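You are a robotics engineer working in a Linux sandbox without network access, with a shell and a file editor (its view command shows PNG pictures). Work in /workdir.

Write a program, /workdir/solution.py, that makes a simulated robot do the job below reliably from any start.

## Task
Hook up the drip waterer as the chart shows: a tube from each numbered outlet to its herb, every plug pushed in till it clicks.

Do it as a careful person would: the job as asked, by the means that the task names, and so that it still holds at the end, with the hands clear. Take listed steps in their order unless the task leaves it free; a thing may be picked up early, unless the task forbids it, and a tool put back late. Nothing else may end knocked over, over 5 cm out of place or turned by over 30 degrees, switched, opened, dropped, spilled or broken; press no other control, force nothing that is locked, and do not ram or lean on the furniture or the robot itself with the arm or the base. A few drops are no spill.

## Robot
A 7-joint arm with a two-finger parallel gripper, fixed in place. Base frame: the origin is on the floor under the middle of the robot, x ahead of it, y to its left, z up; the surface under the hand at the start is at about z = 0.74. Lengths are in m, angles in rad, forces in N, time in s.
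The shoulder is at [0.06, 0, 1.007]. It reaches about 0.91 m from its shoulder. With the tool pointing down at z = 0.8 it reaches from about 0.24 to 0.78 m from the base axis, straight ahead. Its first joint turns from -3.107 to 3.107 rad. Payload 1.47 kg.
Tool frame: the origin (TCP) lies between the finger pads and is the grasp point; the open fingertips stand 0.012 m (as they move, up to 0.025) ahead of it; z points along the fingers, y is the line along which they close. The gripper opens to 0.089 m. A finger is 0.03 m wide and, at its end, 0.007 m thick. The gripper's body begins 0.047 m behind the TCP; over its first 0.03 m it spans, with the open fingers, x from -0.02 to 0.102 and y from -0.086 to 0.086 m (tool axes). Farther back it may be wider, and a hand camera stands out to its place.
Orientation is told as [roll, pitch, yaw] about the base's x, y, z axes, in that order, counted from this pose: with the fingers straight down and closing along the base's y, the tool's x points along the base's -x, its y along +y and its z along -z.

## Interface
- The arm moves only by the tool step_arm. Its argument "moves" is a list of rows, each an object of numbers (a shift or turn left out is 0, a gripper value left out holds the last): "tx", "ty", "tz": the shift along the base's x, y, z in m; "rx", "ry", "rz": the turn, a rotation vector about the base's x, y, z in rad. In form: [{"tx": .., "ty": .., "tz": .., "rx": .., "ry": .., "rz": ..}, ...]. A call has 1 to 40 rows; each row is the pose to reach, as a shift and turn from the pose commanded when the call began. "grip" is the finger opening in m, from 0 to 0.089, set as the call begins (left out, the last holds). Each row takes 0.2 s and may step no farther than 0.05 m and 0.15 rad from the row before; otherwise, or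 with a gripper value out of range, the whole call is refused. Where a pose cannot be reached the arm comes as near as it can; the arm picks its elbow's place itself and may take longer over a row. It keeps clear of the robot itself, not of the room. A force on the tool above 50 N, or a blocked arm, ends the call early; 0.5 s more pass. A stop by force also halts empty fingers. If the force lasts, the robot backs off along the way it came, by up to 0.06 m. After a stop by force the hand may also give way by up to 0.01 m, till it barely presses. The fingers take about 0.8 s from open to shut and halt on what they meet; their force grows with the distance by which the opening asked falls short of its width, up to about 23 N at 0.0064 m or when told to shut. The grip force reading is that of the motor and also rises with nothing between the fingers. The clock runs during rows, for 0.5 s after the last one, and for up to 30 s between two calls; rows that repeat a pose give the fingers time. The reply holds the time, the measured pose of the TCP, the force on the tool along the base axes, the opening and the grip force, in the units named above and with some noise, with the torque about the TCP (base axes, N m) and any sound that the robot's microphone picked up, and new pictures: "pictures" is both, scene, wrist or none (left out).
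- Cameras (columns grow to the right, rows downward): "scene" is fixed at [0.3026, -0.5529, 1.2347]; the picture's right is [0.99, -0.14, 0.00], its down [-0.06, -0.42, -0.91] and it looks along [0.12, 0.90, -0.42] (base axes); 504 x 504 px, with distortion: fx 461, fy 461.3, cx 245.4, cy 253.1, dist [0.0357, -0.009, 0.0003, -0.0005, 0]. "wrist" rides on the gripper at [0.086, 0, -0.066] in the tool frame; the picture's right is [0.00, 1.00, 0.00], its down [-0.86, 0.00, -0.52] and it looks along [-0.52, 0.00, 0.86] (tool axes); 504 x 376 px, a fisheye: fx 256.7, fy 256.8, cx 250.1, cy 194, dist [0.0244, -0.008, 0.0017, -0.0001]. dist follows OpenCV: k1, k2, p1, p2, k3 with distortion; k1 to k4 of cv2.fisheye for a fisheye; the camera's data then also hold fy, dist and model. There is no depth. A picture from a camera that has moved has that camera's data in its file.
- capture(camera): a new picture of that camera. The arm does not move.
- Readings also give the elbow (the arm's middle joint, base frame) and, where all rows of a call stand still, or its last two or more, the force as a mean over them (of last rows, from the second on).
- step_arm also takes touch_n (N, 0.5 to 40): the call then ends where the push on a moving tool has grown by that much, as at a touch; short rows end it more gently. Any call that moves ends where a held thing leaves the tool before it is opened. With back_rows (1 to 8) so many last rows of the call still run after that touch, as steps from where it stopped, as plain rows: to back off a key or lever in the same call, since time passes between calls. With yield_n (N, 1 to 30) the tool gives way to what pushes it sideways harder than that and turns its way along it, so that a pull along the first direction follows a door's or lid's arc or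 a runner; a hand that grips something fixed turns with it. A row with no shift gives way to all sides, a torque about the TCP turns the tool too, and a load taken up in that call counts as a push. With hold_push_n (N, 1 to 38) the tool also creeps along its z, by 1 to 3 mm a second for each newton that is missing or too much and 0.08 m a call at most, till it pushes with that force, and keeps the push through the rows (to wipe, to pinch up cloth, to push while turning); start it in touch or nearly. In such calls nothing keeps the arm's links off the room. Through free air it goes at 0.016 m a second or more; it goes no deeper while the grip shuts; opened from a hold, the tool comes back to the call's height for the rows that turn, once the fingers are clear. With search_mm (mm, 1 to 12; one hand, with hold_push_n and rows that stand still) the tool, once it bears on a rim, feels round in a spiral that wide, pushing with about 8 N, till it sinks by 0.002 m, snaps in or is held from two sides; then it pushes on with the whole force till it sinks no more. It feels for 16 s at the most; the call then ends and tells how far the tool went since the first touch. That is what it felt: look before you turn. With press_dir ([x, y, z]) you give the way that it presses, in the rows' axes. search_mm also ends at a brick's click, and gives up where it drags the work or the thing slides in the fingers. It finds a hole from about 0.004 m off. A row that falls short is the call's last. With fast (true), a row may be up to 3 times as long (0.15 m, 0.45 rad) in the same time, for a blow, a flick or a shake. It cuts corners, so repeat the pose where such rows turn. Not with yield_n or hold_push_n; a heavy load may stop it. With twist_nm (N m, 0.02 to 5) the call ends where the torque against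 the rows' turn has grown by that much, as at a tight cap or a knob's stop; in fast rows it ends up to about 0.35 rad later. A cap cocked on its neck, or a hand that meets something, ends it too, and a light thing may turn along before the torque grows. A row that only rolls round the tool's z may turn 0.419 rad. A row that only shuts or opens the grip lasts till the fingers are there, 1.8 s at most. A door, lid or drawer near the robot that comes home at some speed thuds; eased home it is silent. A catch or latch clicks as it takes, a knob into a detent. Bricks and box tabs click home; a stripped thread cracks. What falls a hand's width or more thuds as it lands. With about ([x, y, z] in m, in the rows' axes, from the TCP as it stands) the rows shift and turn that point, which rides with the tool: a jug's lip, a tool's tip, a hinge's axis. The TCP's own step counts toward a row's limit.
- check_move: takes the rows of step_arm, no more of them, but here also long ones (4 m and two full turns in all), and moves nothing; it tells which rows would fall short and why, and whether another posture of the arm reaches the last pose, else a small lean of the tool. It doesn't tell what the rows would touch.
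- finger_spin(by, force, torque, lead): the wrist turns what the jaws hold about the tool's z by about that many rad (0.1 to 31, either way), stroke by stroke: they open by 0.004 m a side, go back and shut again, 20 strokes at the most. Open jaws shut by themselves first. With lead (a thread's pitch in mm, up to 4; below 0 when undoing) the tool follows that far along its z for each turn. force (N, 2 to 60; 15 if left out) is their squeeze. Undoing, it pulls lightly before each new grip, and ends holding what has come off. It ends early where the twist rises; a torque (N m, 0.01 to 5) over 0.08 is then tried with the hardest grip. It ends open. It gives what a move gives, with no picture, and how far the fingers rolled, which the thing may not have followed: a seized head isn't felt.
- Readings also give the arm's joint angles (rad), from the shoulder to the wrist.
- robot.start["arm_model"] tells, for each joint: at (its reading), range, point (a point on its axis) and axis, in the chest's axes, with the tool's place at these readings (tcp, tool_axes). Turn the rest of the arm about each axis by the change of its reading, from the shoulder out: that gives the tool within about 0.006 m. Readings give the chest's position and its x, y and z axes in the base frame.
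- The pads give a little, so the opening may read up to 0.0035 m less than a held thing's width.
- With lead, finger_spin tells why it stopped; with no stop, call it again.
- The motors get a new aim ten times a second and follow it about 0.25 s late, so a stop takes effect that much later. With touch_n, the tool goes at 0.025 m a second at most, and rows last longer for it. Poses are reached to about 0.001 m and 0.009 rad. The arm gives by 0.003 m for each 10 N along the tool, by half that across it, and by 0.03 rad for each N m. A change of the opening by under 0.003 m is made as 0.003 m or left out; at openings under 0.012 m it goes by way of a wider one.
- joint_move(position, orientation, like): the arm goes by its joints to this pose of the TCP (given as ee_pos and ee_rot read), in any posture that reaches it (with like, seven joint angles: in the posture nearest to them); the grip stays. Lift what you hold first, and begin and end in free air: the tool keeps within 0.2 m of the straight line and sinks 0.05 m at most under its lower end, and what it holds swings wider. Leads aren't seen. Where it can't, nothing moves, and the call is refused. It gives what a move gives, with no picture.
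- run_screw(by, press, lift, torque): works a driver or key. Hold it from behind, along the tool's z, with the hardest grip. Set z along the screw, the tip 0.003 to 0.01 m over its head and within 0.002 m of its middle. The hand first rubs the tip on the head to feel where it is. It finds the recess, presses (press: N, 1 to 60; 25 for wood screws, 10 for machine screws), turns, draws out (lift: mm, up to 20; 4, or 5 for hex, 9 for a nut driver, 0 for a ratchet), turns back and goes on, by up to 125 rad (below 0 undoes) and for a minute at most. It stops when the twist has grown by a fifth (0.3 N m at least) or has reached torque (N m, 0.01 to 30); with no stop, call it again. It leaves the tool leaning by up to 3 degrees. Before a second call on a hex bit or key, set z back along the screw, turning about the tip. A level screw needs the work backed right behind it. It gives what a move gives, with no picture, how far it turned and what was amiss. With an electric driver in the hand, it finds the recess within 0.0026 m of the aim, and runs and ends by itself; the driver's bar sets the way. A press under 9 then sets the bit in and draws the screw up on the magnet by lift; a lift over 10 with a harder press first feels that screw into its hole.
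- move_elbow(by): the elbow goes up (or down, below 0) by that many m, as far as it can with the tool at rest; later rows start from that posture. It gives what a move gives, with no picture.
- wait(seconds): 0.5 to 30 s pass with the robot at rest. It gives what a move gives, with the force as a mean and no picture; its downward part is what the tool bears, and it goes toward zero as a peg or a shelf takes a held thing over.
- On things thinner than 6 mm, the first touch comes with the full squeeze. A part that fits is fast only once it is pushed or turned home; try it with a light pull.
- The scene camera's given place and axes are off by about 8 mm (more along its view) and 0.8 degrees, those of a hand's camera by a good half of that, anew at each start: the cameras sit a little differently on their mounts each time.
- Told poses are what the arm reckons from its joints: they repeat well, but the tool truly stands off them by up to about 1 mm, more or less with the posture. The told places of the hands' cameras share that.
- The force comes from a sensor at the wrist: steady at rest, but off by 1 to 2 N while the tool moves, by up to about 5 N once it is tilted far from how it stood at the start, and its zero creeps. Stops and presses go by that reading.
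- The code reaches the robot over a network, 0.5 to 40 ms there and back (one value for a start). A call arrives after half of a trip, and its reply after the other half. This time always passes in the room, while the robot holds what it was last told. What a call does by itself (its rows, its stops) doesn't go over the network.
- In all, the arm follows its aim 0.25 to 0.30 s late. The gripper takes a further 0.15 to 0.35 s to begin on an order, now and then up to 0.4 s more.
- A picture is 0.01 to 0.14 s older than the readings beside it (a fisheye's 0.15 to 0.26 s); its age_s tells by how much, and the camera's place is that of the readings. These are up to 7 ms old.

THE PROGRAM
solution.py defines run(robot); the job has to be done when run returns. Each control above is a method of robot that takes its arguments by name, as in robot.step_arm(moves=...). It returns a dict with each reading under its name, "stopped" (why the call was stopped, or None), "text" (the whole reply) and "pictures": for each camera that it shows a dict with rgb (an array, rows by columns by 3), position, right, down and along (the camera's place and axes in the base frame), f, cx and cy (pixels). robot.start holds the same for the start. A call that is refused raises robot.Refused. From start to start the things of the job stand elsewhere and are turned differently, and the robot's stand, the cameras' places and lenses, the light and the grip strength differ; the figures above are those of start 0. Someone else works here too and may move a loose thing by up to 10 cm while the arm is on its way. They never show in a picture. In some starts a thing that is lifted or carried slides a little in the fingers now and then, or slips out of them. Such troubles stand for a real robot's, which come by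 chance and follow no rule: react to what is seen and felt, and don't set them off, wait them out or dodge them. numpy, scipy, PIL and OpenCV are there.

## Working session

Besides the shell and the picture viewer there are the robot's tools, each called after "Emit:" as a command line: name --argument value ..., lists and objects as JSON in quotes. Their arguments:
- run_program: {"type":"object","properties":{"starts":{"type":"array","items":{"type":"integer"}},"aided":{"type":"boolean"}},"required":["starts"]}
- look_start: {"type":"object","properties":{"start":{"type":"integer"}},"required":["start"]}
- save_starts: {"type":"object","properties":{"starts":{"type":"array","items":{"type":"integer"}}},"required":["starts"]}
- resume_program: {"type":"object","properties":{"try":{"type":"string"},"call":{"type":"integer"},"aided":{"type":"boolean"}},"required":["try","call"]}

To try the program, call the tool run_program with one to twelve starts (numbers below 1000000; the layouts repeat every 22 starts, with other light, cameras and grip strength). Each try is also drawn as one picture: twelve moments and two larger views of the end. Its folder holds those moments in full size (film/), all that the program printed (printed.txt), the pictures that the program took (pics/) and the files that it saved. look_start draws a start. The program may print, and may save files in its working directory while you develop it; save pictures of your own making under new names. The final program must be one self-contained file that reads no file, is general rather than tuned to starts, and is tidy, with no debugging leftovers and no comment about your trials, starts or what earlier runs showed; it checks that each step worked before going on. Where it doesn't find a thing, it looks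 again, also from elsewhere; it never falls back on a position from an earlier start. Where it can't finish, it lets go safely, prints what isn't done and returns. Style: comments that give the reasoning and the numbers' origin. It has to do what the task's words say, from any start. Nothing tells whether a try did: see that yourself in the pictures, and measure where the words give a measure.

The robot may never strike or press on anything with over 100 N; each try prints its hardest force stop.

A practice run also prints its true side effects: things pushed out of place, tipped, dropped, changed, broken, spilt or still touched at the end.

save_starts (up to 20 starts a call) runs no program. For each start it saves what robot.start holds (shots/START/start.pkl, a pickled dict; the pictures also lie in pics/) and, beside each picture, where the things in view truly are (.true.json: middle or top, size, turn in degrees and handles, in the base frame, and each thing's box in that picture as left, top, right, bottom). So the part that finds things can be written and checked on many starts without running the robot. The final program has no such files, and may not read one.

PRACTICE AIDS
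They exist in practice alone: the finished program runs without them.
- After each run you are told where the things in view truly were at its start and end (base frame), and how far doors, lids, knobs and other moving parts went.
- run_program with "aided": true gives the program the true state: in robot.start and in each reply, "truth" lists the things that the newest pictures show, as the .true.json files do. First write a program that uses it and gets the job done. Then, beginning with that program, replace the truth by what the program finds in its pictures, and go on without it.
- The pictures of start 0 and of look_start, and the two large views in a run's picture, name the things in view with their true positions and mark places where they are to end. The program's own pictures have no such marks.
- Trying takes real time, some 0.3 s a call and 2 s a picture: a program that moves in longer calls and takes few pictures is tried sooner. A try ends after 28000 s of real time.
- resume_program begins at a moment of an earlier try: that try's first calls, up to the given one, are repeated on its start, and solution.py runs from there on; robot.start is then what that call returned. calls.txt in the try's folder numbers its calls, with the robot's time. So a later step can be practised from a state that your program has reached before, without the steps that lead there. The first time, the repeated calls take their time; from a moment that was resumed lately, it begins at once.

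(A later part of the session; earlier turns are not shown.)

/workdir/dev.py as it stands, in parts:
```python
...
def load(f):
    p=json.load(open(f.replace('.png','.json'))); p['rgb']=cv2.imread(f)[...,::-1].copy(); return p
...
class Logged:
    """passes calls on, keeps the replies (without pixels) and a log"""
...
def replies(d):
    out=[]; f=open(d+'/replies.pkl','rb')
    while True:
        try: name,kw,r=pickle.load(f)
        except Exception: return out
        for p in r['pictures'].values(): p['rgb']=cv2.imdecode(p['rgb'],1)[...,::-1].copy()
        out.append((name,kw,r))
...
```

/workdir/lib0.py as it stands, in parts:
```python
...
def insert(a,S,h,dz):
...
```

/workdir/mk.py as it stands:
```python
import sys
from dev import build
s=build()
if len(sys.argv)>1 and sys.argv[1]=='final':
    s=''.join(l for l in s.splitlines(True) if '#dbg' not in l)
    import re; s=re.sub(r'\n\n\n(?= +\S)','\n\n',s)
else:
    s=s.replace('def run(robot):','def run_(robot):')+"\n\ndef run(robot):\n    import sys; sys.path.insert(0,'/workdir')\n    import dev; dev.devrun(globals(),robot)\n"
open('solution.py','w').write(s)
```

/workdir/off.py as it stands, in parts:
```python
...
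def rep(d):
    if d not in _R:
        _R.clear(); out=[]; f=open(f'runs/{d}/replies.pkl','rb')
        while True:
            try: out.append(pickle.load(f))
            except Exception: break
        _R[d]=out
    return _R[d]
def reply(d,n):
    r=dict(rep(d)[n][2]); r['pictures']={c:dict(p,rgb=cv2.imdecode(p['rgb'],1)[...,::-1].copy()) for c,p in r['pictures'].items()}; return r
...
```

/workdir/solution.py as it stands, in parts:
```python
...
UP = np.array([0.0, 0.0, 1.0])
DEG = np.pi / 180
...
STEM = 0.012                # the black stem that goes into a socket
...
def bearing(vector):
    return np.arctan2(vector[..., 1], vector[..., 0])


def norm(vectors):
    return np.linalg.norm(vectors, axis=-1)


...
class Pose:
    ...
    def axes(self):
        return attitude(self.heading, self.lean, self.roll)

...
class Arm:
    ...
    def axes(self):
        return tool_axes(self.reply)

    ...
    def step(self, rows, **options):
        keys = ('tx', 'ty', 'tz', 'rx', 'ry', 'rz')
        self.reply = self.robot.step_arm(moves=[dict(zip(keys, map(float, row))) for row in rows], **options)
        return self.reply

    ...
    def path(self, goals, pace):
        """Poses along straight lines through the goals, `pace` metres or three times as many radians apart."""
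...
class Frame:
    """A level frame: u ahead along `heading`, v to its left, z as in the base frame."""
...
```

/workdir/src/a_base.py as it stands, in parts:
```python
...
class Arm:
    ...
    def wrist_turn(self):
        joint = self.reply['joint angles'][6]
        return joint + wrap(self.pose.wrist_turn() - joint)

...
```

```bash
cd /workdir && cat > xlib.py <<'E'

# ---- experiment helpers
class X:
    def __init__(s,robot,d,n):
        import sys; sys.path.insert(0,'/workdir'); import dev,pickle
        np.set_printoptions(precision=4,suppress=True,linewidth=200)
        s.robot=dev.Logged(robot); s.arm=Arm(s.robot); globals()['say']=s.robot.say
        f=open(f'/workdir/runs/{d}/replies.pkl','rb')
        for i in range(n+2): name,kw,r=pickle.load(f)
        m=kw['moves'][-1]; w=np.array([m['tx'],m['ty'],m['tz']]); s.way=w/norm(w)
        s.sh=np.array(kw['about'])@s.arm.axes
        s.F=Frame(s.arm.pos,bearing(s.way)); s.p0=s.arm.pos+s.arm.axes@s.sh+s.way*0.016
        s.tare=s.arm.force; s.mt=np.array(s.arm.reply['moment']); s.box0=None
    def about(s): return (s.arm.axes@s.sh).tolist()
    def off(s): return s.F.axes@(s.arm.pos+s.arm.axes@s.sh-s.p0)
    def f(s): return s.F.axes@(s.arm.force-s.tare)
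    def show(s,tag):
        r=s.arm.reply; t=''
        M=np.array(r['moment'])-s.mt-np.cross(s.arm.axes@s.sh,s.arm.force-s.tare)
        if r.get('pictures') and r.get('truth'):
            T=r['truth']; me=s.arm.pos+s.arm.axes@s.sh
            b=min((x for x in T if 'box' in x['name'] or 'waterer' in x['name']),key=lambda x:norm(np.array(x['centre'])-me-s.way*.08),default=None)
            p=min((x for x in T if x['name']=='tube plug'),key=lambda x:norm(np.array(x['centre'])-me),default=None)
            if b:
                if s.box0 is None: s.box0=b
                t+=' box %s yaw %.0f'%((s.F.axes@(np.array(b['centre'])-s.box0['centre'])*1000).round(0)[:2],b['yaw'])
            if p: t+=' plug %s yaw %.0f tilt %.0f'%((s.F.axes@(np.array(p['centre'])-s.p0)*1000+[11.5,0,0]).round(0),p['yaw'],p['tilt'])
        print('%-10s'%tag,'d',(s.off()*1000).round(1),'F',s.f().round(1),'M',(s.F.axes@M).round(2),'o',r['opening'],t,r.get('heard') or '',(r['stopped'] or '')[:30],flush=True)
    def go(s,tag,shift=(0,0,0),roll=0.0,rows=1,rest=3,pic=False,**kw):
        sh=np.array(shift,float)@s.F.axes*1e-3
        s.arm.step([np.r_[sh,s.way*roll]*min((i+1)/rows,1) for i in range(rows+rest)],about=s.about(),**(dict(pictures='wrist') if pic else {}),**kw); s.show(tag)
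        return 'snap' in str(s.arm.reply.get('heard'))
    def tw(s,tag,shift=(0,0,0),amp=0.22,n=2,rows=1,pic=False,**kw):
        sh=np.array(shift,float)@s.F.axes*1e-3
        sw=[0,.5,1,.5,0,-.5,-1,-.5]*n+[0]*3
        s.arm.step([np.r_[sh*min((i+1)/rows,1),s.way*amp*x] for i,x in enumerate(sw)],about=s.about(),**(dict(pictures='wrist') if pic else {}),**kw); s.show(tag)
        return 'snap' in str(s.arm.reply.get('heard'))
E
cat > x1.py <<'E'
def run(robot):
    x=X(robot,'029_start41',114); print('heading',x.F.heading/DEG)
    x.go('start',pic=True)
    x.go('roll+',roll=.22,rows=2); x.go('roll-',roll=-.44,rows=4); x.go('roll0',roll=.22,rows=2)
    for k in range(5): x.go('straight',(2,0,0),pic=k>2)
    for k in range(5): 
        if x.go('straight',(1.5,0,0),pic=True): return
    for k in range(6): x.go('back',(-1.5,0,0),pic=True)
    x.go('fwd',(2,0,0)); x.go('fwd',(2,0,0),pic=True)
    x.go('roll+',roll=.22,rows=2); x.go('roll-',roll=-.44,rows=4); x.go('roll+',roll=.44,rows=4); x.go('roll-',roll=-.44,rows=4);x.go('roll0',roll=.22,rows=2,pic=True)
E
python mk.py && cat xlib.py x1.py >> solution.py
```

```text
(no output)
```

Emit:
resume_program --try "029_start41" --call 114 --aided true

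```text
start 41: the program ran to its end; ended at 431 s after 27 calls; force stops 0; side effects: drip tube a is still touched; picture: runs/030_start41/film.png
truly, at the start (base frame, m): drip tube middle [0.253, -0.198, 0.743]; tube plug middle [0.551, -0.205, 0.747], turned -92.0 degrees; tube plug middle [-0.046, -0.191, 0.747], turned 89.0 degrees; drip tube middle [0.353, -0.234, 0.743]; tube plug middle [0.651, -0.212, 0.747], turned -86.0 degrees; tube plug middle [0.055, -0.255, 0.747], turned 95.0 degrees; drip tube middle [0.205, -0.29, 0.743]; tube plug middle [0.503, -0.269, 0.747], turned -86.0 degrees; tube plug middle [-0.092, -0.312, 0.747], turned 95.0 degrees; drip tube middle [0.324, -0.308, 0.743]; tube plug middle [0.622, -0.3, 0.747], turned -89.0 degrees; tube plug middle [0.026, -0.317, 0.747], turned 92.0 degrees; drip tube middle [0.268, -0.348, 0.743]; tube plug middle [0.567, -0.343, 0.747], turned -89.0 degrees; tube plug middle [-0.03, -0.354, 0.747], turned 91.0 degrees; drip waterer middle [0.349, -0.537, 0.816], turned -180.0 degrees
truly, at the end (base frame, m): drip tube middle [0.253, -0.198, 0.743]; tube plug middle [0.551, -0.205, 0.747], turned -91.0 degrees; tube plug middle [-0.046, -0.191, 0.747], turned 89.0 degrees; drip tube middle [0.353, -0.228, 0.743]; tube plug middle [0.651, -0.212, 0.748], turned -86.0 degrees; tube plug middle [0.054, -0.232, 0.748], turned 92.0 degrees; drip tube middle [0.138, -0.292, 0.772]; tube plug middle [0.308, -0.434, 0.802], turned -174.0 degrees; tube plug middle [-0.055, -0.405, 0.801], turned 165.0 degrees; drip tube middle [0.232, -0.293, 0.769]; tube plug middle [0.388, -0.429, 0.802], turned -177.0 degrees; tube plug middle [0.054, -0.422, 0.801], turned 164.0 degrees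; drip tube middle [0.268, -0.348, 0.743]; tube plug middle [0.567, -0.343, 0.747], turned -89.0 degrees; tube plug middle [-0.03, -0.354, 0.747], turned 91.0 degrees; drip waterer middle [0.348, -0.538, 0.816], turned -180.0 degrees
.2  0.3] F [-2.9 -0.5  0.6] M [ 0.   -0.08 -0.01] o 0.0148  box [0. 0.] yaw -180 plug [-10.  -0.   1.] yaw -177 tilt 91  
straight   d [-8.1  0.3  0.4] F [-4.9 -1.   1.7] M [ 0.03 -0.05  0.02] o 0.0148  box [0. 0.] yaw -180 plug [-9. -0.  1.] yaw -177 tilt 91  
straight   d [-6.3  0.2  0.6] F [-4.9 -1.1  2. ] M [ 0.02 -0.05  0.01] o 0.0148  box [0. 0.] yaw -180 plug [-8. -0.  1.] yaw -177 tilt 91  
straight   d [-5.8  0.2  0.6] F [-6.2 -1.5  2.6] M [ 0.03 -0.04  0.02] o 0.0148  box [0. 0.] yaw -180 plug [-7. -0.  1.] yaw -177 tilt 91  
straight   d [-5.6  0.4  0.2] F [-7.8 -1.1  3.2] M [-0.01 -0.05 -0.01] o 0.0148  box [0. 0.] yaw -180 plug [-7. -0.  1.] yaw -177 tilt 91  
straight   d [-4.6  0.6  0.4] F [-8.5 -1.5  2.8] M [ 0.   -0.09 -0.01] o 0.0148  box [0. 0.] yaw -180 plug [-6.  1. -0.] yaw -176 tilt 91  
straight   d [-2.2  1.6 -0.3] F [-8.1 -0.3  2.1] M [-0.02 -0.07  0.  ] o 0.0148  box [ 2. -0.] yaw 180 plug [-3.  2. -0.] yaw -174 tilt 92  
back       d [-2.2  1.6 -0.2] F [-5.1  1.1  1.1] M [-0.02 -0.07  0.  ] o 0.0148  box [ 2. -0.] yaw 180 plug [-3.  2. -0.] yaw -174 tilt 92  
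back       d [-2.2  1.6 -0.3] F [-2.3  1.8  0.1] M [-0.03 -0.04  0.02] o 0.0148  box [ 2. -0.] yaw 180 plug [-3.  2. -0.] yaw -173 tilt 92  
back       d [-2.2  1.6 -0.4] F [ 0.4  2.6 -0.8] M [-0.03 -0.05  0.03] o 0.0148  box [ 2. -0.] yaw 180 plug [-3.  2. -0.] yaw -173 tilt 92  
back       d [-2.4  1.  -0. ] F [ 3.2  2.7 -1.8] M [0.   0.01 0.05] o 0.0148  box [ 2. -0.] yaw 180 plug [-4.  1. -0.] yaw -174 tilt 92  
back       d [-2.9  0.4  0.2] F [ 4.5  2.1 -1.4] M [0.04 0.01 0.05] o 0.0148  box [ 2. -0.] yaw 180 plug [-4.  1. -0.] yaw -175 tilt 92  
back       d [-4.1 -0.6  0.6] F [ 5.3  1.6 -1.6] M [-0.01 -0.03  0.02] o 0.0148  box [ 1. -1.] yaw -180 plug [-5. -0.  1.] yaw -177 tilt 91  
fwd        d [-4.2 -0.5  0.5] F [ 2.2  0.6 -0.5] M [-0.02 -0.02  0.01] o 0.0148   
fwd        d [-4.2 -0.5  0.6] F [-2.4 -1.3  1.4] M [-0.01 -0.04 -0.01] o 0.0148  box [ 1. -1.] yaw -180 plug [-5. -0.  1.] yaw -178 tilt 91  
roll+      d [-3.8 -0.1  0.5] F [-1.8 -0.3  0.5] M [-0.08  0.02  0.02] o 0.0148   
roll-      d [-4.3 -0.2  0.6] F [-2.6 -0.8  0.4] M [ 0.01 -0.01 -0.02] o 0.0144   
roll+      d [-3.7  0.   0.8] F [-1.6  0.1  0.2] M [-0.06 -0.07  0.  ] o 0.0148   
roll-      d [-4.1 -0.1  0.4] F [-2.3  0.1  0.1] M [-0.    0.02 -0.03] o 0.0144   
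roll0      d [-3.7 -0.1  0.5] F [-2.4  0.2  0.4] M [0.02 0.01 0.01] o 0.0144  box [ 1. -1.] yaw -180 plug [-5. -0.  1.] yaw -177 tilt 91
```

```bash
cd /workdir && head -12 runs/030_start41/printed.txt; cat runs/030_start41/log.txt | sed 's/{.about.*}//' | cut -c1-170 | head -16; python - <<'E'
from off import *
R=rep('030_start41')
for name,kw,r in R[:16]: print(np.round(np.array(r['ee_rot'])/DEG,1), r['joint angles'])
print(R[10][2]['text'][:1500])
E
```

```text
heading -89.66224040262497
start      d [-15.9   0.1   0.2] F [-0.  -0.1 -0.1] M [ 0.   -0.01  0.  ] o 0.0148  box [0. 0.] yaw -180 plug [-17.  -0.  -0.] yaw -177 tilt 91  
roll+      d [-16.   -0.3   0.1] F [-0.1 -0.1  0.3] M [-0.03 -0.01  0.01] o 0.0148   
roll-      d [-15.2   0.2  -0. ] F [ 0.2 -0.4  0.2] M [ 0.03  0.04 -0.02] o 0.0148   
roll0      d [-16.1  -0.3  -0.1] F [-0.2  0.   0.3] M [-0.01 -0.01 -0.01] o 0.0148   
straight   d [-13.6   0.4  -0. ] F [ 0.1 -0.3  0.2] M [0.03 0.01 0.02] o 0.0148   
straight   d [-12.5   0.1  -0.2] F [-0.2 -0.1 -0. ] M [ 0.   -0.04  0.  ] o 0.0148   
straight   d [-10.3   0.3   0.3] F [-0.7 -0.6  0.7] M [-0.02 -0.05 -0.01] o 0.0148   
straight   d [-9.1  0.2  0.3] F [-2.9 -0.5  0.6] M [ 0.   -0.08 -0.01] o 0.0148  box [0. 0.] yaw -180 plug [-10.  -0.   1.] yaw -177 tilt 91  
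straight   d [-8.1  0.3  0.4] F [-4.9 -1.   1.7] M [ 0.03 -0.05  0.02] o 0.0148  box [0. 0.] yaw -180 plug [-9. -0.  1.] yaw -177 tilt 91  
straight   d [-6.3  0.2  0.6] F [-4.9 -1.1  2. ] M [ 0.02 -0.05  0.01] o 0.0148  box [0. 0.] yaw -180 plug [-8. -0.  1.] yaw -177 tilt 91  
straight   d [-5.8  0.2  0.6] F [-6.2 -1.5  2.6] M [ 0.03 -0.04  0.02] o 0.0148  box [0. 0.] yaw -180 plug [-7. -0.  1.] yaw -177 tilt 91  
  #1 step n4  PIC t391/3 [0.3886, -0.4049, 0.8237] F [0.0, -0.7, 0.3] o 0.0148 j [-0.4, 0.3, -0.4, 2.3, -0.2, 0.4, 1.0]  
  #2 step n5   t393/7 [0.3834, -0.4049, 0.8232] F [-0.1, -0.6, 0.5] o 0.0148 j [-0.6, 0.2, -0.2, 2.4, 0.1, 0.1, 0.7]  
  #3 step n7   t395/12 [0.3935, -0.4056, 0.8229] F [0.1, -0.9, 0.6] o 0.0148 j [-0.3, 0.4, -0.5, 2.1, -0.3, 0.7, 1.0]  
  #4 step n5   t396/16 [0.3883, -0.4047, 0.8233] F [0.0, -0.5, 0.6] o 0.0148 j [-0.4, 0.3, -0.5, 2.3, -0.2, 0.4, 1.0]  
  #5 step n4   t398/20 [0.389, -0.4072, 0.8234] F [-0.2, -0.7, 0.6] o 0.0148 j [-0.4, 0.3, -0.5, 2.2, -0.2, 0.4, 0.9]  
  #6 step n4   t399/22 [0.3887, -0.4083, 0.8232] F [0.0, -0.4, 0.3] o 0.0148 j [-0.4, 0.3, -0.5, 2.2, -0.2, 0.4, 0.9]  
  #7 step n4   t401/25 [0.3889, -0.4105, 0.8237] F [-0.1, -0.3, 0.6] o 0.0148 j [-0.4, 0.3, -0.5, 2.2, -0.2, 0.4, 0.9]  
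  #8 step n4  PIC t402/28 [0.3889, -0.4117, 0.8238] F [-0.4, 2.4, 1.1] o 0.0148 j [-0.4, 0.3, -0.5, 2.2, -0.2, 0.4, 0.9]  
  #9 step n4  PIC t404/31 [0.389, -0.4127, 0.8239] F [-1.0, 4.3, 2.3] o 0.0148 j [-0.4, 0.3, -0.5, 2.2, -0.2, 0.4, 0.9]  
  #10 step n4  PIC t405/35 [0.3889, -0.4145, 0.8241] F [-0.8, 4.0, 2.4] o 0.0148 j [-0.4, 0.3, -0.5, 2.2, -0.2, 0.4, 0.9]  
  #11 step n4  PIC t406/38 [0.3889, -0.415, 0.8241] F [-1.1, 5.2, 2.9] o 0.0148 j [-0.4, 0.3, -0.5, 2.2, -0.2, 0.4, 0.9]  
  #12 step n4  PIC t408/41 [0.389, -0.4153, 0.8238] F [-1.0, 7.2, 3.6] o 0.0148 j [-0.4, 0.3, -0.4, 2.2, -0.2, 0.4, 0.9]  
  #13 step n4  PIC t409/44 [0.3893, -0.4163, 0.824] F [-1.5, 7.8, 3.2] o 0.0148 j [-0.4, 0.3, -0.4, 2.2, -0.2, 0.4, 0.9]  
  #14 step n4  PIC t410/49 [0.3902, -0.4187, 0.8233] F [-0.2, 7.3, 2.4] o 0.0148 j [-0.4, 0.3, -0.4, 2.2, -0.2, 0.4, 0.9]  
  #15 step n4  PIC t412/52 [0.3901, -0.4186, 0.8233] F [1.2, 4.3, 1.4] o 0.0148 j [-0.4, 0.3, -0.4, 2.2, -0.2, 0.4, 0.9]  
  #16 step n4  PIC t413/55 [0.3901, -0.4186, 0.8232] F [1.9, 1.6, 0.6] o 0.0148 j [-0.4, 0.3, -0.4, 2.2, -0.2, 0.4, 0.9]  
[ 0.  18.4 90.3] [-0.403, 0.29, -0.447, 2.253, -0.243, 0.398, 0.96]
[ 0.  18.4 90.3] [-0.403, 0.288, -0.447, 2.253, -0.243, 0.398, 0.96]
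[-13.1  17.8  86.2] [-0.634, 0.232, -0.246, 2.389, 0.063, 0.148, 0.681]
[13.5 17.8 94.6] [-0.298, 0.393, -0.494, 2.084, -0.326, 0.668, 1.028]
[ 0.1 18.5 90.2] [-0.382, 0.293, -0.466, 2.253, -0.234, 0.398, 0.956]
[ 0.1 18.5 90.3] [-0.387, 0.298, -0.464, 2.246, -0.229, 0.398, 0.949]
[ 0.1 18.5 90.3] [-0.391, 0.3, -0.463, 2.243, -0.225, 0.398, 0.944]
[ 0.1 18.5 90.3] [-0.396, 0.304, -0.461, 2.236, -0.22, 0.401, 0.939]
[ 0.2 18.4 90.3] [-0.4, 0.305, -0.457, 2.232, -0.215, 0.403, 0.932]
[ 0.2 18.4 90.3] [-0.405, 0.309, -0.456, 2.229, -0.211, 0.407, 0.925]
[ 0.2 18.4 90.3] [-0.408, 0.312, -0.454, 2.224, -0.208, 0.407, 0.922]
[ 0.2 18.3 90.3] [-0.41, 0.314, -0.452, 2.22, -0.204, 0.408, 0.918]
[ 0.2 18.2 90.3] [-0.414, 0.314, -0.45, 2.218, -0.202, 0.41, 0.915]
[ 0.3 18.2 90.4] [-0.415, 0.318, -0.449, 2.215, -0.199, 0.412, 0.911]
[ 0.2 18.2 90.5] [-0.422, 0.325, -0.443, 2.206, -0.192, 0.412, 0.901]
[ 0.1 18.3 90.5] [-0.422, 0.323, -0.445, 2.211, -0.194, 0.405, 0.901]
clock: 404.9
ee_pos: [0.3889, -0.4145, 0.8241]
ee_rot: [0.004, 0.321, 1.576]
wrist_force: [-0.8, 4.0, 2.4]
mean force: [-1.01, 4.19, 2.39]
moment: [0.14, -0.02, -0.02]
opening: 0.0148
finger_force: 28.0
joint angles: [-0.408, 0.312, -0.454, 2.224, -0.208, 0.407, 0.922]
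elbow: [0.175, -0.0751, 1.271]
joints allow a turn about the tool's z of: [2.967, -4.363]
chest position: [0.0, 0.0003, 1.0072]
chest axes: [[1.0, 0.0, 0.0], [0.0, 1.0, -0.0001], [0.0, 0.0001, 1.0]]
```

```bash
cd /workdir && cat > x1.py <<'E'
def run(robot):
    x=X(robot,'029_start41',114); arm=x.arm
    x.go('start',pic=True)
    R0=arm.axes.copy()
    def place(yaw,pitch,back):
        R=Rotation.from_rotvec(UP*yaw*DEG-x.F.axes[1]*pitch*DEG).as_matrix()@R0
        # the stem's tip stays on the axis
        ax=Rotation.from_rotvec(UP*yaw*DEG-x.F.axes[1]*pitch*DEG).apply(x.way)
        pos=x.p0+x.way*(STEM-back)-ax*STEM-R@x.sh
        row=np.r_[pos-arm.pos,Rotation.from_matrix(R@arm.axes.T).as_rotvec()]
        arm.step([row*.5,row,row,row])
    for yaw,pitch in ((0,0),(-4,0),(-8,0),(-4,4),(-4,-4)):
        place(yaw,pitch,0.015); print('--- yaw',yaw,'pitch',pitch)
        x.go('in',(5,0,0),rows=3,rest=2)
        for k in range(9):
            f=x.f()
            if x.go('push',(np.clip((7+f[0])*.5,-1,1.5),f[1]*.3,f[2]*.3),rest=2,pic=k in(4,8)): return
        for k in range(8):
            f=x.f()
            if x.off()[0]<-0.012: break
            x.tw('out',(np.clip((-4+f[0])*.5,-5,1),0,0),n=1,amp=.15)
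E
python mk.py && cat xlib.py x1.py >> solution.py
```

```text
(no output)
```

Emit:
resume_program --try "029_start41" --call 114 --aided true

```text
start 41: the program ran to its end; ended at 513 s after 75 calls; force stops 0; side effects: drip tube a is still touched; picture: runs/031_start41/film.png
truly, at the start (base frame, m): drip tube middle [0.253, -0.198, 0.743]; tube plug middle [0.551, -0.205, 0.747], turned -92.0 degrees; tube plug middle [-0.046, -0.191, 0.747], turned 89.0 degrees; drip tube middle [0.353, -0.234, 0.743]; tube plug middle [0.651, -0.212, 0.747], turned -86.0 degrees; tube plug middle [0.055, -0.255, 0.747], turned 95.0 degrees; drip tube middle [0.205, -0.29, 0.743]; tube plug middle [0.503, -0.269, 0.747], turned -86.0 degrees; tube plug middle [-0.092, -0.312, 0.747], turned 95.0 degrees; drip tube middle [0.324, -0.308, 0.743]; tube plug middle [0.622, -0.3, 0.747], turned -89.0 degrees; tube plug middle [0.026, -0.317, 0.747], turned 92.0 degrees; drip tube middle [0.268, -0.348, 0.743]; tube plug middle [0.567, -0.343, 0.747], turned -89.0 degrees; tube plug middle [-0.03, -0.354, 0.747], turned 91.0 degrees; drip waterer middle [0.349, -0.537, 0.816], turned -180.0 degrees
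truly, at the end (base frame, m): drip tube middle [0.253, -0.198, 0.743]; tube plug middle [0.551, -0.205, 0.747], turned -91.0 degrees; tube plug middle [-0.046, -0.191, 0.747], turned 89.0 degrees; drip tube middle [0.353, -0.228, 0.743]; tube plug middle [0.651, -0.212, 0.748], turned -86.0 degrees; tube plug middle [0.054, -0.232, 0.748], turned 92.0 degrees; drip tube middle [0.138, -0.292, 0.772]; tube plug middle [0.308, -0.433, 0.802], turned -175.0 degrees; tube plug middle [-0.055, -0.405, 0.801], turned 165.0 degrees; drip tube middle [0.234, -0.29, 0.773]; tube plug middle [0.389, -0.42, 0.804], turned 160.0 degrees; tube plug middle [0.054, -0.422, 0.801], turned 164.0 degrees; drip tube middle [0.268, -0.348, 0.743]; tube plug middle [0.567, -0.343, 0.747], turned -89.0 degrees; tube plug middle [-0.03, -0.354, 0.747], turned 91.0 degrees; drip waterer middle [0.348, -0.538, 0.816], turned -180.0 degrees
 d [-10.2   1.1  -1.9] F [-3.4 -0.1  1.1] M [-0.06 -0.07 -0.03] o 0.0144   
push       d [-8.   0.8 -1.4] F [-3.  -0.1  0.7] M [-0.02 -0.   -0.02] o 0.0144   
push       d [-7.7  0.8 -1.4] F [-5.4 -1.5  1.8] M [ 0.01 -0.04 -0.02] o 0.0144   
push       d [-7.6  0.8 -1.3] F [-5.7 -0.2  0.1] M [ 0.   -0.03  0.01] o 0.0144   
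push       d [-7.6  0.8 -1.3] F [-5.8 -0.2 -0.1] M [-0.01 -0.02 -0.  ] o 0.0144  box [ 1. -1.] yaw -180 plug [-9.  2. -2.] yaw -160 tilt 97  
push       d [-6.8  0.8 -1.3] F [-7.1 -0.8  0.5] M [ 0.01 -0.    0.01] o 0.0144   
push       d [-6.7  0.8 -1.3] F [-7.1 -0.8  0.5] M [ 0.01 -0.    0.01] o 0.0144   
push       d [-6.7  0.9 -1.4] F [-6.9  0.9 -0.1] M [-0.03 -0.    0.  ] o 0.0144   
push       d [-6.7  0.9 -1.4] F [-6.8  0.9 -0.1] M [-0.02 -0.    0.  ] o 0.0144  box [ 1. -0.] yaw -180 plug [-8.  2. -2.] yaw -160 tilt 97  
out        d [-8.2  0.7 -1.1] F [-0.3  2.1 -2.6] M [-0.04 -0.   -0.01] o 0.0144   
out        d [-10.8   0.3  -0.3] F [-0.3  0.3  0.1] M [-0.05 -0.   -0.03] o 0.0144   
out        d [-12.5   0.2  -0.2] F [-0.4  0.1  0.2] M [-0.   -0.03 -0.  ] o 0.0144   
--- yaw -4 pitch -4
in         d [-9.8  0.8  0.8] F [-0.1 -0.1  0.3] M [-0.01 -0.   -0.01] o 0.0144   
push       d [-8.9  0.8  0.8] F [-0.7  0.   0.4] M [-0.02 -0.04  0.  ] o 0.0144   
push       d [-8.   0.7  0.8] F [-2.2  0.3  0.8] M [-0.04  0.01 -0.  ] o 0.0144   
push       d [-7.2  0.8  0.5] F [-4.1 -0.5  1.5] M [-0.05 -0.   -0.02] o 0.0144   
push       d [-6.7  0.8  0.7] F [-4.9  0.3  0.3] M [-0.06  0.01 -0.01] o 0.0144   
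push       d [-5.4  0.6  0.8] F [-5.5 -0.3  0.2] M [-0.04 -0.07 -0.02] o 0.0144  box [ 1. -1.] yaw -180 plug [-7.  2.  2.] yaw 170 tilt 88  
push       d [-5.4  0.6  0.8] F [-5.4 -0.3  0.1] M [-0.05 -0.05 -0.02] o 0.0144   
push       d [-4.9  0.7  0.8] F [-7.4 -0.8  1.1] M [-0.05 -0.04 -0.01] o 0.0144   
push       d [-4.9  0.7  0.8] F [-7.4 -0.8  1.1] M [-0.06 -0.03  0.  ] o 0.0144   
push       d [-4.8  0.8  0.8] F [-6.4  0.1  0.5] M [-0.06 -0.05 -0.01] o 0.0144  box [ 1. -0.] yaw -180 plug [-6.  2.  2.] yaw 170 tilt 88  
out        d [-5.9  0.2  2.1] F [ 2.9  1.3 -2.4] M [-0.03 -0.05  0.01] o 0.0144   
out        d [-6.3  0.3  2.3] F [ 2.2  0.9 -0.4] M [-0.   -0.05  0.01] o 0.0144   
out        d [-8.2  0.5  2.6] F [-0.9  0.8  0.7] M [ 0.04 -0.02  0.02] o 0.0144   
out        d [-11.1  -0.2   2.5] F [-0.1  0.   0.3] M [-0.02 -0.02 -0.01] o 0.0144   
out        d [-13.    0.    3.2] F [-0.1  0.1  0.1] M [-0.   -0.02 -0.  ] o 0.0144
```

```bash
cd /workdir && cat runs/031_start41/printed.txt | grep -v '^out' | sed 's/ \+/ /g; s/ o 0.01..//'
```

```text
start d [-15.9 0.1 0.2] F [-0. -0.1 -0.1] M [-0.01 -0.01 -0.01] box [0. 0.] yaw -180 plug [-17. -0. -0.] yaw -177 tilt 91 
--- yaw 0 pitch 0
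in d [-10. 0.1 0.4] F [-0.4 0.8 0.2] M [0. 0.02 0.03] 
push d [-9.4 -0.1 0.4] F [-2.3 0.8 0.4] M [ 0.01 -0.03 0.03] 
push d [-8.2 0.2 0.6] F [-4.1 -0.1 1.4] M [ 0. -0.04 -0.01] 
push d [-7.5 0.3 0.4] F [-5.3 -0.4 2.1] M [-0.03 -0.04 -0.02] 
push d [-6.4 0. 0.4] F [-5.1 0.6 0.6] M [-0.01 -0.07 -0. ] 
push d [-6.4 0. 0.4] F [-5. 0.5 0.6] M [-0.02 -0.07 -0. ] box [0. 0.] yaw -180 plug [-8. -0. 1.] yaw -177 tilt 91 
push d [-5.9 0. 0.5] F [-6.5 0.3 1.4] M [-0.04 -0.07 -0. ] 
push d [-5.9 0. 0.4] F [-6.5 0.3 1.4] M [-0.04 -0.07 -0.01] 
push d [-6. 0.1 0.5] F [-6.5 0.7 0. ] M [-0.03 -0.06 -0. ] 
push d [-6. 0.1 0.5] F [-6.5 0.7 0.1] M [-0.04 -0.06 -0. ] box [0. 0.] yaw -180 plug [-7. -0. 1.] yaw -178 tilt 91 
--- yaw -4 pitch 0
in d [-10.8 1.5 -0.1] F [-0.6 -0.2 0.3] M [-0.02 -0.02 0.01] 
push d [-10.7 1.3 -0. ] F [-3.2 -0.4 1.2] M [-0.01 -0.03 -0. ] 
push d [-10.4 1.4 0.3] F [-5.6 -0.5 2.1] M [-0. -0.02 -0.01] 
push d [-8.5 1.1 0.8] F [-3.5 0.3 0.5] M [-0.02 0.01 -0.01] 
push d [-7.8 1.4 0.7] F [-4.5 -0.4 1.1] M [-0.01 -0.03 -0. ] 
push d [-7.4 1.4 0.7] F [-6. -1.1 0.7] M [-0. -0. -0.01] box [0. 0.] yaw -180 plug [-9. 2. 1.] yaw 177 tilt 90 
push d [-6.1 0.9 0.9] F [-5.3 -0.1 0.1] M [-0.03 -0.05 0. ] 
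push d [-6.1 0.9 0.9] F [-5.3 -0.1 0.2] M [-0.02 -0.04 0. ] 
push d [-5.8 0.9 0.8] F [-6.7 -0.3 0.7] M [-0.02 -0.03 0. ] 
push d [-5.8 0.8 0.8] F [-7.2 -0.3 0.9] M [-0.03 -0.03 0. ] box [0. 0.] yaw -180 plug [-7. 2. 1.] yaw 177 tilt 90 
--- yaw -8 pitch 0
in d [-10.5 2. -0.3] F [-1. -0.3 0.2] M [-0. -0.04 -0. ] 
push d [-10.6 2. -0.2] F [-3.4 -0.6 1.1] M [-0. -0.03 -0. ] 
push d [-10.5 2.1 -0.2] F [-6.2 -0.9 2. ] M [-0.01 -0.05 -0.01] 
push d [-10.4 2.2 -0.2] F [-8.8 -1.1 2.9] M [-0. -0.06 -0.01] 
push d [-8.2 1.2 0.3] F [-2.9 0.6 -0.2] M [-0.02 -0.04 -0. ] 
push d [-7.9 1.2 0.2] F [-4.6 -0.7 0.1] M [ 0.01 -0.03 0. ] box [-0. -1.] yaw -180 plug [-9. 3. 1.] yaw 176 tilt 91 
push d [-7.8 1.2 0.2] F [-5.8 -0.2 0.3] M [-0. -0.03 0.01] 
push d [-7.7 1.3 0.2] F [-6.8 -1.1 0.7] M [-0. -0.01 0.01] 
push d [-7.7 1.3 0.2] F [-6.9 -1.1 0.7] M [0.01 0.01 0.01] 
push d [-7.6 1.2 0.2] F [-6.4 0.5 0.1] M [-0.01 -0.01 0.01] box [ 1. -1.] yaw -180 plug [-9. 3. 1.] yaw 176 tilt 91 
--- yaw -4 pitch 4
in d [-10.8 1. -2. ] F [-0.4 0.1 0.2] M [-0.01 -0.05 -0.01] 
push d [-10.2 1.1 -1.9] F [-3.4 -0.1 1.1] M [-0.06 -0.07 -0.03] 
push d [-8. 0.8 -1.4] F [-3. -0.1 0.7] M [-0.02 -0. -0.02] 
push d [-7.7 0.8 -1.4] F [-5.4 -1.5 1.8] M [ 0.01 -0.04 -0.02] 
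push d [-7.6 0.8 -1.3] F [-5.7 -0.2 0.1] M [ 0. -0.03 0.01] 
push d [-7.6 0.8 -1.3] F [-5.8 -0.2 -0.1] M [-0.01 -0.02 -0. ] box [ 1. -1.] yaw -180 plug [-9. 2. -2.] yaw -160 tilt 97 
push d [-6.8 0.8 -1.3] F [-7.1 -0.8 0.5] M [ 0.01 -0. 0.01] 
push d [-6.7 0.8 -1.3] F [-7.1 -0.8 0.5] M [ 0.01 -0. 0.01] 
push d [-6.7 0.9 -1.4] F [-6.9 0.9 -0.1] M [-0.03 -0. 0. ] 
push d [-6.7 0.9 -1.4] F [-6.8 0.9 -0.1] M [-0.02 -0. 0. ] box [ 1. -0.] yaw -180 plug [-8. 2. -2.] yaw -160 tilt 97 
--- yaw -4 pitch -4
in d [-9.8 0.8 0.8] F [-0.1 -0.1 0.3] M [-0.01 -0. -0.01] 
push d [-8.9 0.8 0.8] F [-0.7 0. 0.4] M [-0.02 -0.04 0. ] 
push d [-8. 0.7 0.8] F [-2.2 0.3 0.8] M [-0.04 0.01 -0. ] 
push d [-7.2 0.8 0.5] F [-4.1 -0.5 1.5] M [-0.05 -0. -0.02] 
push d [-6.7 0.8 0.7] F [-4.9 0.3 0.3] M [-0.06 0.01 -0.01] 
push d [-5.4 0.6 0.8] F [-5.5 -0.3 0.2] M [-0.04 -0.07 -0.02] box [ 1. -1.] yaw -180 plug [-7. 2. 2.] yaw 170 tilt 88 
push d [-5.4 0.6 0.8] F [-5.4 -0.3 0.1] M [-0.05 -0.05 -0.02] 
push d [-4.9 0.7 0.8] F [-7.4 -0.8 1.1] M [-0.05 -0.04 -0.01] 
push d [-4.9 0.7 0.8] F [-7.4 -0.8 1.1] M [-0.06 -0.03 0. ] 
push d [-4.8 0.8 0.8] F [-6.4 0.1 0.5] M [-0.06 -0.05 -0.01] box [ 1. -0.] yaw -180 plug [-6. 2. 2.] yaw 170 tilt 88 
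```

```bash
cd /workdir && cat > x1.py <<'E'
def wave(amp,step,rows=36):
    q=int(round(amp/step)); one=list(np.r_[0:q,q:-q:-1,-q:0]*step); out=one*max(1,rows//len(one))
    return out+[0]*3
def run(robot):
    x=X(robot,'029_start41',114); arm=x.arm
    x.go('start',pic=True)
    def tw(tag,shift,w,pic):
        sh=np.array(shift,float)@x.F.axes*1e-3
        arm.step([np.r_[sh,x.way*a] for a in w],about=x.about(),**(dict(pictures='wrist') if pic else {})); x.show(tag)
        return 'snap' in str(arm.reply.get('heard'))
    for amp,step,push in ((.22,.11,6),(.2,.04,6),(.08,.04,6),(.04,.04,6)):
        print('--- amp',amp,'step',step,'push',push)
        for k in range(12):
            f=x.f()
            if f[0]<-3: break
            x.go('in',(2,0,0),rest=2)
        for k in range(5):
            f=x.f()
            if tw('tw',(np.clip((push+f[0])*.5,-1,3),f[1]*.2,f[2]*.2),wave(amp,step,32),True): print('SNAP'); break
        for k in range(10):
            f=x.f()
            if abs(f[0])<1 and k>1: break
            x.tw('out',(np.clip((-7+f[0])*.5,-6,1),f[1]*.2,f[2]*.2),n=2,amp=.22)
        x.go('free',(-2,0,0),pic=True)
E
python mk.py && cat xlib.py x1.py >> solution.py
```

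```text
(no output)
```

Emit:
resume_program --try "029_start41" --call 114 --aided true

```text
start 41: the program ran to its end; ended at 589 s after 47 calls; force stops 0; side effects: drip tube a is still touched; picture: runs/032_start41/film.png
truly, at the start (base frame, m): drip tube middle [0.253, -0.198, 0.743]; tube plug middle [0.551, -0.205, 0.747], turned -92.0 degrees; tube plug middle [-0.046, -0.191, 0.747], turned 89.0 degrees; drip tube middle [0.353, -0.234, 0.743]; tube plug middle [0.651, -0.212, 0.747], turned -86.0 degrees; tube plug middle [0.055, -0.255, 0.747], turned 95.0 degrees; drip tube middle [0.205, -0.29, 0.743]; tube plug middle [0.503, -0.269, 0.747], turned -86.0 degrees; tube plug middle [-0.092, -0.312, 0.747], turned 95.0 degrees; drip tube middle [0.324, -0.308, 0.743]; tube plug middle [0.622, -0.3, 0.747], turned -89.0 degrees; tube plug middle [0.026, -0.317, 0.747], turned 92.0 degrees; drip tube middle [0.268, -0.348, 0.743]; tube plug middle [0.567, -0.343, 0.747], turned -89.0 degrees; tube plug middle [-0.03, -0.354, 0.747], turned 91.0 degrees; drip waterer middle [0.349, -0.537, 0.816], turned -180.0 degrees
truly, at the end (base frame, m): drip tube middle [0.253, -0.198, 0.743]; tube plug middle [0.551, -0.205, 0.747], turned -91.0 degrees; tube plug middle [-0.046, -0.191, 0.747], turned 89.0 degrees; drip tube middle [0.353, -0.228, 0.743]; tube plug middle [0.651, -0.212, 0.748], turned -86.0 degrees; tube plug middle [0.054, -0.232, 0.748], turned 92.0 degrees; drip tube middle [0.137, -0.292, 0.772]; tube plug middle [0.308, -0.435, 0.802], turned -174.0 degrees; tube plug middle [-0.055, -0.405, 0.801], turned 165.0 degrees; drip tube middle [0.231, -0.289, 0.768]; tube plug middle [0.388, -0.42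, 0.801], turned -168.0 degrees; tube plug middle [0.054, -0.422, 0.801], turned 165.0 degrees; drip tube middle [0.268, -0.348, 0.743]; tube plug middle [0.567, -0.343, 0.747], turned -89.0 degrees; tube plug middle [-0.03, -0.354, 0.747], turned 91.0 degrees; drip waterer middle [0.349, -0.54, 0.816], turned -180.0 degrees
M [ 0.   -0.04 -0.01] o 0.0144   
in         d [-4.9  0.3 -0.2] F [-1.2 -0.9  1.2] M [-0.02 -0.05 -0.02] o 0.0144   
in         d [-3.9  0.1 -0.1] F [-3.2 -1.6  1.9] M [-0.04 -0.01 -0.03] o 0.0144   
tw         d [-1.4  0.   0. ] F [-0.8  1.9 -2. ] M [-0.06  0.05 -0.01] o 0.0144  box [ 3. -0.] yaw -180 plug [-4. -0. -0.] yaw -171 tilt 92  
tw         d [ 0.3  0.1 -0.2] F [-5.3 -0.3  0.9] M [-0.02  0.01 -0.01] o 0.0144  box [ 3. -0.] yaw -180 plug [-3. -0. -0.] yaw -170 tilt 93  
tw         d [ 0.7  0.2 -0.2] F [-5.3 -0.3  0.9] M [-0.    0.02  0.01] o 0.0144  box [ 3. -0.] yaw -180 plug [-2. -0. -0.] yaw -170 tilt 93  
tw         d [ 1.   0.2 -0.4] F [-5.3 -0.3  1.1] M [-0.    0.02  0.02] o 0.0144  box [ 3. -0.] yaw -180 plug [-2. -0. -0.] yaw -171 tilt 92  
tw         d [ 1.2  0.3 -0.3] F [-4.2  0.2 -1. ] M [-0.01  0.04  0.01] o 0.0144  box [ 3. -0.] yaw -180 plug [-2. -0. -0.] yaw -172 tilt 92  
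out        d [-2.7 -0.6  0.3] F [ 1.2 -2.4  0.4] M [-0.01 -0.04 -0.03] o 0.0144   
out        d [-6.1 -0.4  0.2] F [-0.5  0.5  0.3] M [-0.02 -0.02 -0.  ] o 0.0144   
free       d [-8.2 -0.6  0.1] F [-0.1 -0.1  0.4] M [0.01 0.03 0.01] o 0.0144  box [ 2. -0.] yaw -180 plug [-12.  -0.  -1.] yaw -162 tilt 95  
--- amp 0.04 step 0.04 push 6
in         d [-6.  -0.4 -0. ] F [-0.4 -0.1  0.4] M [ 0.   -0.02  0.  ] o 0.0144   
in         d [-4.8 -0.2  0. ] F [-2.2  0.   1.2] M [0.   0.01 0.  ] o 0.0144   
in         d [-4.  -0.3 -0. ] F [-4.3 -0.6  1.6] M [-0.02 -0.01 -0.02] o 0.0144   
tw         d [-2.1 -0.4  0.1] F [-1.7  1.7 -2.1] M [0.03 0.05 0.03] o 0.0144  box [ 2. -0.] yaw -180 plug [-6. -0. -1.] yaw -161 tilt 95  
tw         d [-0.7 -0.1  0.6] F [-4.9  0.6  0.4] M [-0.01  0.07  0.03] o 0.0144  box [ 3. -0.] yaw -180 plug [-4. -0. -1.] yaw -165 tilt 94  
tw         d [0.1 0.1 0.6] F [-4.7  0.2  0.6] M [-0.01  0.06  0.02] o 0.0144  box [ 3. -0.] yaw -180 plug [-4. -0. -0.] yaw -167 tilt 94  
tw         d [0.6 0.1 0.8] F [-4.9  0.   0.7] M [-0.03  0.04  0.02] o 0.0144  box [ 3. -0.] yaw -180 plug [-3. -0. -0.] yaw -167 tilt 94  
tw         d [1.3 0.1 1.2] F [-4.9  0.6  0.6] M [-0.03  0.11  0.02] o 0.0144  box [ 3. -0.] yaw -180 plug [-3. -0. -0.] yaw -168 tilt 93  
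out        d [-4.  0.  1.] F [-1.5 -1.3  2.6] M [-0.06  0.06 -0.03] o 0.0144   
out        d [-7.7 -0.3  1.4] F [-0.   0.   0.5] M [ 0.02  0.05 -0.  ] o 0.0144   
free       d [-9.9 -0.2  1.4] F [-0.1  0.   0.7] M [-0.01  0.05  0.  ] o 0.0144  box [ 3. -0.] yaw -180 plug [-14.  -0.  -0.] yaw -168 tilt 93
```

```bash
cd /workdir && cat runs/032_start41/printed.txt | grep -v '^in\|^out' | sed 's/ \+/ /g; s/ o 0.01..//; s/M \[[^]]*\]//; s/yaw [-0-9]* tilt.*//' | head -30
```

```text
start d [-15.9 0.1 0.2] F [-0. -0.1 -0.1]  box [0. 0.] yaw -180 plug [-17. -0. -0.] 
--- amp 0.22 step 0.11 push 6
tw d [-5.3 0.1 0.3] F [-1.1 1.2 0.2]  box [0. 0.] yaw -180 plug [-7. -0. -0.] 
tw d [-3.7 0.5 -0.3] F [-2.1 2.1 -1.9]  box [0. 0.] yaw -180 plug [-5. 1. -0.] 
tw d [-1.3 0.4 -0.1] F [-3.5 0.9 0.3]  box [ 1. -0.] yaw 180 plug [-4. 1. -0.] 
tw d [-0.2 0.8 -0.3] F [-2.3 1.5 -2.1]  box [ 2. -0.] yaw 180 plug [-3. 1. -0.] 
tw d [ 1.8 1. -0.2] F [-3.3 1.1 -0.3]  box [ 4. -0.] yaw 180 plug [-1. 1. -0.] 
free d [-7.7 0.4 -0.3] F [-0.1 0.1 0.2]  box [ 3. -0.] yaw 180 plug [-11. 1. -0.] 
--- amp 0.2 step 0.04 push 6
tw d [-0.8 0.1 -0.4] F [-2.2 1.2 -3. ]  box [ 3. -0.] yaw 180 plug [-4. 1. -0.] 
tw d [ 0.4 0.6 -0.3] F [-5. -0.3 0.2]  box [ 3. -0.] yaw 180 plug [-3. 1. -0.] 
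tw d [ 0.8 0.7 -0.2] F [-5.1 -0.3 0.2]  box [ 3. -0.] yaw 180 plug [-2. 1. -0.] 
tw d [ 1.2 0.7 -0.4] F [-5.1 0.1 -0.1]  box [ 3. -0.] yaw 180 plug [-2. 1. -0.] 
tw d [ 1.5 0.7 -0.4] F [-5. -0. 0.1]  box [ 3. -0.] yaw 180 plug [-2. 1. -0.] 
free d [-8.3 0.5 -0.3] F [-0.2 0.1 0.1]  box [ 3. -0.] yaw -180 plug [-12. 1. -0.] 
--- amp 0.08 step 0.04 push 6
tw d [-1.4 0. 0. ] F [-0.8 1.9 -2. ]  box [ 3. -0.] yaw -180 plug [-4. -0. -0.] 
tw d [ 0.3 0.1 -0.2] F [-5.3 -0.3 0.9]  box [ 3. -0.] yaw -180 plug [-3. -0. -0.] 
tw d [ 0.7 0.2 -0.2] F [-5.3 -0.3 0.9]  box [ 3. -0.] yaw -180 plug [-2. -0. -0.] 
tw d [ 1. 0.2 -0.4] F [-5.3 -0.3 1.1]  box [ 3. -0.] yaw -180 plug [-2. -0. -0.] 
tw d [ 1.2 0.3 -0.3] F [-4.2 0.2 -1. ]  box [ 3. -0.] yaw -180 plug [-2. -0. -0.] 
free d [-8.2 -0.6 0.1] F [-0.1 -0.1 0.4]  box [ 2. -0.] yaw -180 plug [-12. -0. -1.] 
--- amp 0.04 step 0.04 push 6
tw d [-2.1 -0.4 0.1] F [-1.7 1.7 -2.1]  box [ 2. -0.] yaw -180 plug [-6. -0. -1.] 
tw d [-0.7 -0.1 0.6] F [-4.9 0.6 0.4]  box [ 3. -0.] yaw -180 plug [-4. -0. -1.] 
tw d [0.1 0.1 0.6] F [-4.7 0.2 0.6]  box [ 3. -0.] yaw -180 plug [-4. -0. -0.] 
tw d [0.6 0.1 0.8] F [-4.9 0. 0.7]  box [ 3. -0.] yaw -180 plug [-3. -0. -0.] 
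tw d [1.3 0.1 1.2] F [-4.9 0.6 0.6]  box [ 3. -0.] yaw -180 plug [-3. -0. -0.] 
free d [-9.9 -0.2 1.4] F [-0.1 0. 0.7]  box [ 3. -0.] yaw -180 plug [-14. -0. -0.] 
```

```bash
cd /workdir && cat > x1.py <<'E'
def wave(amp,step,rows=36):
    q=int(round(amp/step)); one=list(np.r_[0:q,q:-q:-1,-q:0]*step); out=one*max(1,rows//len(one))
    return out+[0]*3
def run(robot):
    x=X(robot,'029_start41',114); arm=x.arm
    x.go('start',pic=True)
    def tw(tag,shift,w,pic):
        sh=np.array(shift,float)@x.F.axes*1e-3
        arm.step([np.r_[sh*min(1,(i+1)/8),x.way*a] for i,a in enumerate(w)],about=x.about(),**(dict(pictures='wrist') if pic else {})); x.show(tag)
        return 'snap' in str(arm.reply.get('heard'))
    for k in range(12):
        f=x.f()
        if f[0]<-3: break
        x.go('in',(2,0,0),rest=2)
    for k in range(14):
        f=x.f()
        if tw('tw',(np.clip((6+.4*k+f[0])*.5,-1,2),f[1]*.1,f[2]*.1),wave(.16,.04,32),True): print('SNAP'); break
    for k in range(12):
        f=x.f()
        x.go('pull',(-1.5,0,0),rest=2,pic=k%2==1)
E
python mk.py && cat xlib.py x1.py >> solution.py
cat > px.sh <<'E'
#!/bin/bash
cat runs/$1/printed.txt | grep -v '^in\|^out' | sed 's/ \+/ /g; s/ o 0.01..//; s/M \[[^]]*\]//; s/yaw [-0-9]* tilt/t/'
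E
chmod +x px.sh
```

```text
(no output)
```

Emit:
resume_program --try "029_start41" --call 114 --aided true

```text
start 41: the program ran to its end; ended at 518 s after 32 calls; force stops 0; side effects: drip tube a is still touched; picture: runs/033_start41/film.png
truly, at the start (base frame, m): drip tube middle [0.253, -0.198, 0.743]; tube plug middle [0.551, -0.205, 0.747], turned -92.0 degrees; tube plug middle [-0.046, -0.191, 0.747], turned 89.0 degrees; drip tube middle [0.353, -0.234, 0.743]; tube plug middle [0.651, -0.212, 0.747], turned -86.0 degrees; tube plug middle [0.055, -0.255, 0.747], turned 95.0 degrees; drip tube middle [0.205, -0.29, 0.743]; tube plug middle [0.503, -0.269, 0.747], turned -86.0 degrees; tube plug middle [-0.092, -0.312, 0.747], turned 95.0 degrees; drip tube middle [0.324, -0.308, 0.743]; tube plug middle [0.622, -0.3, 0.747], turned -89.0 degrees; tube plug middle [0.026, -0.317, 0.747], turned 92.0 degrees; drip tube middle [0.268, -0.348, 0.743]; tube plug middle [0.567, -0.343, 0.747], turned -89.0 degrees; tube plug middle [-0.03, -0.354, 0.747], turned 91.0 degrees; drip waterer middle [0.349, -0.537, 0.816], turned -180.0 degrees
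truly, at the end (base frame, m): drip tube middle [0.253, -0.198, 0.743]; tube plug middle [0.551, -0.205, 0.747], turned -91.0 degrees; tube plug middle [-0.046, -0.191, 0.747], turned 89.0 degrees; drip tube middle [0.353, -0.228, 0.743]; tube plug middle [0.651, -0.212, 0.748], turned -86.0 degrees; tube plug middle [0.054, -0.233, 0.748], turned 92.0 degrees; drip tube middle [0.138, -0.295, 0.77]; tube plug middle [0.306, -0.438, 0.802], turned -173.0 degrees; tube plug middle [-0.054, -0.405, 0.801], turned 164.0 degrees; drip tube middle [0.233, -0.298, 0.768]; tube plug middle [0.386, -0.436, 0.802], turned 178.0 degrees; tube plug middle [0.054, -0.422, 0.801], turned 164.0 degrees; drip tube middle [0.268, -0.348, 0.743]; tube plug middle [0.567, -0.343, 0.747], turned -89.0 degrees; tube plug middle [-0.03, -0.354, 0.747], turned 91.0 degrees; drip waterer middle [0.348, -0.542, 0.816], turned -179.0 degrees
 [ 1. -0.] yaw 180 plug [-2.  1. -0.] yaw -175 tilt 92  
tw         d [2.9 1.1 0.5] F [-4.7  0.6  1.3] M [-0.01  0.07  0.02] o 0.0144  box [ 1. -0.] yaw 180 plug [-2.  1. -0.] yaw -172 tilt 92  
tw         d [4.1 1.2 0.6] F [-6.4  1.2  0.6] M [-0.01  0.08  0.  ] o 0.0144  box [ 2. -0.] yaw 180 plug [-1.  1. -0.] yaw -171 tilt 93  
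tw         d [5.5 1.2 0.7] F [-6.6  1.6  0.7] M [-0.06  0.02 -0.08] o 0.0144  box [ 3. -0.] yaw 180 plug [ 1.  2. -0.] yaw -172 tilt 92  
tw         d [6.7 1.5 0.6] F [-5.9  1.1  0.1] M [-0.03  0.07 -0.02] o 0.0144  box [ 4. -0.] yaw 179 plug [ 2.  2. -0.] yaw -170 tilt 92  
tw         d [9.1 1.8 0.5] F [-6.2  1.6 -0. ] M [-0.07  0.05 -0.11] o 0.0144  box [ 6. -0.] yaw 179 plug [ 5.  2. -0.] yaw -172 tilt 92  
tw         d [11.1  2.1  0.7] F [-6.5  1.5  0.3] M [-0.06  0.02 -0.08] o 0.0144  box [ 8. -0.] yaw 179 plug [ 7.  2. -0.] yaw -172 tilt 92  
tw         d [12.8  2.2  0.6] F [-6.9  1.5  0.7] M [-0.07  0.02 -0.06] o 0.0144  box [10. -0.] yaw 179 plug [ 9.  2. -0.] yaw -173 tilt 92  
tw         d [15.   2.5  0.7] F [-6.5  1.9  0.7] M [-0.06  0.   -0.08] o 0.0144  box [12. -0.] yaw 179 plug [11.  3. -0.] yaw -173 tilt 92  
pull       d [15.   2.5  0.8] F [-4.4  1.9  1.3] M [-0.02  0.05 -0.06] o 0.0144   
pull       d [14.9  2.5  0.7] F [-1.7  2.3  0.2] M [-0.02  0.05 -0.05] o 0.0144  box [12. -0.] yaw 179 plug [11.  3. -0.] yaw -172 tilt 92  
pull       d [14.9  2.5  0.8] F [ 2.6  3.5 -1.8] M [-0.02  0.07 -0.04] o 0.0144   
pull       d [14.6  2.   0.9] F [ 4.2  2.5 -2. ] M [ 0.    0.04 -0.01] o 0.0144  box [12. -0.] yaw 179 plug [11.  2. -0.] yaw -172 tilt 92  
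pull       d [13.6  1.1  1.1] F [ 4.9  1.6 -2. ] M [0.03 0.02 0.01] o 0.0144   
pull       d [12.7  0.5  1.3] F [ 5.8  1.1 -2. ] M [0.01 0.03 0.01] o 0.0144  box [11. -1.] yaw 180 plug [9. 1. 1.] yaw -176 tilt 91  
pull       d [11.5 -0.4  1.7] F [ 6.   0.8 -1.7] M [-0.04  0.05 -0.01] o 0.0144   
pull       d [10.6 -1.   1.9] F [ 6.3  0.8 -1.9] M [-0.05  0.03 -0.01] o 0.0144  box [ 9. -1.] yaw -180 plug [ 7. -0.  1.] yaw -179 tilt 90  
pull       d [10.7 -1.   1.9] F [ 7.6  0.5 -1.2] M [-0.04  0.01 -0.03] o 0.0144   
pull       d [ 8.2 -1.7  2. ] F [ 7.  -1.  -0.3] M [0.02 0.   0.01] o 0.0144  box [ 7. -1.] yaw -179 plug [ 4. -1.  1.] yaw 180 tilt 90  
pull       d [ 8.2 -1.7  2. ] F [ 8.2 -1.2 -0.9] M [0.04 0.02 0.02] o 0.0144   
pull       d [ 5.6 -2.   2.3] F [ 7.3 -1.8  0.1] M [ 0.02 -0.02  0.01] o 0.0144  box [ 5. -1.] yaw -179 plug [ 2. -2.  1.] yaw 178 tilt 90
```

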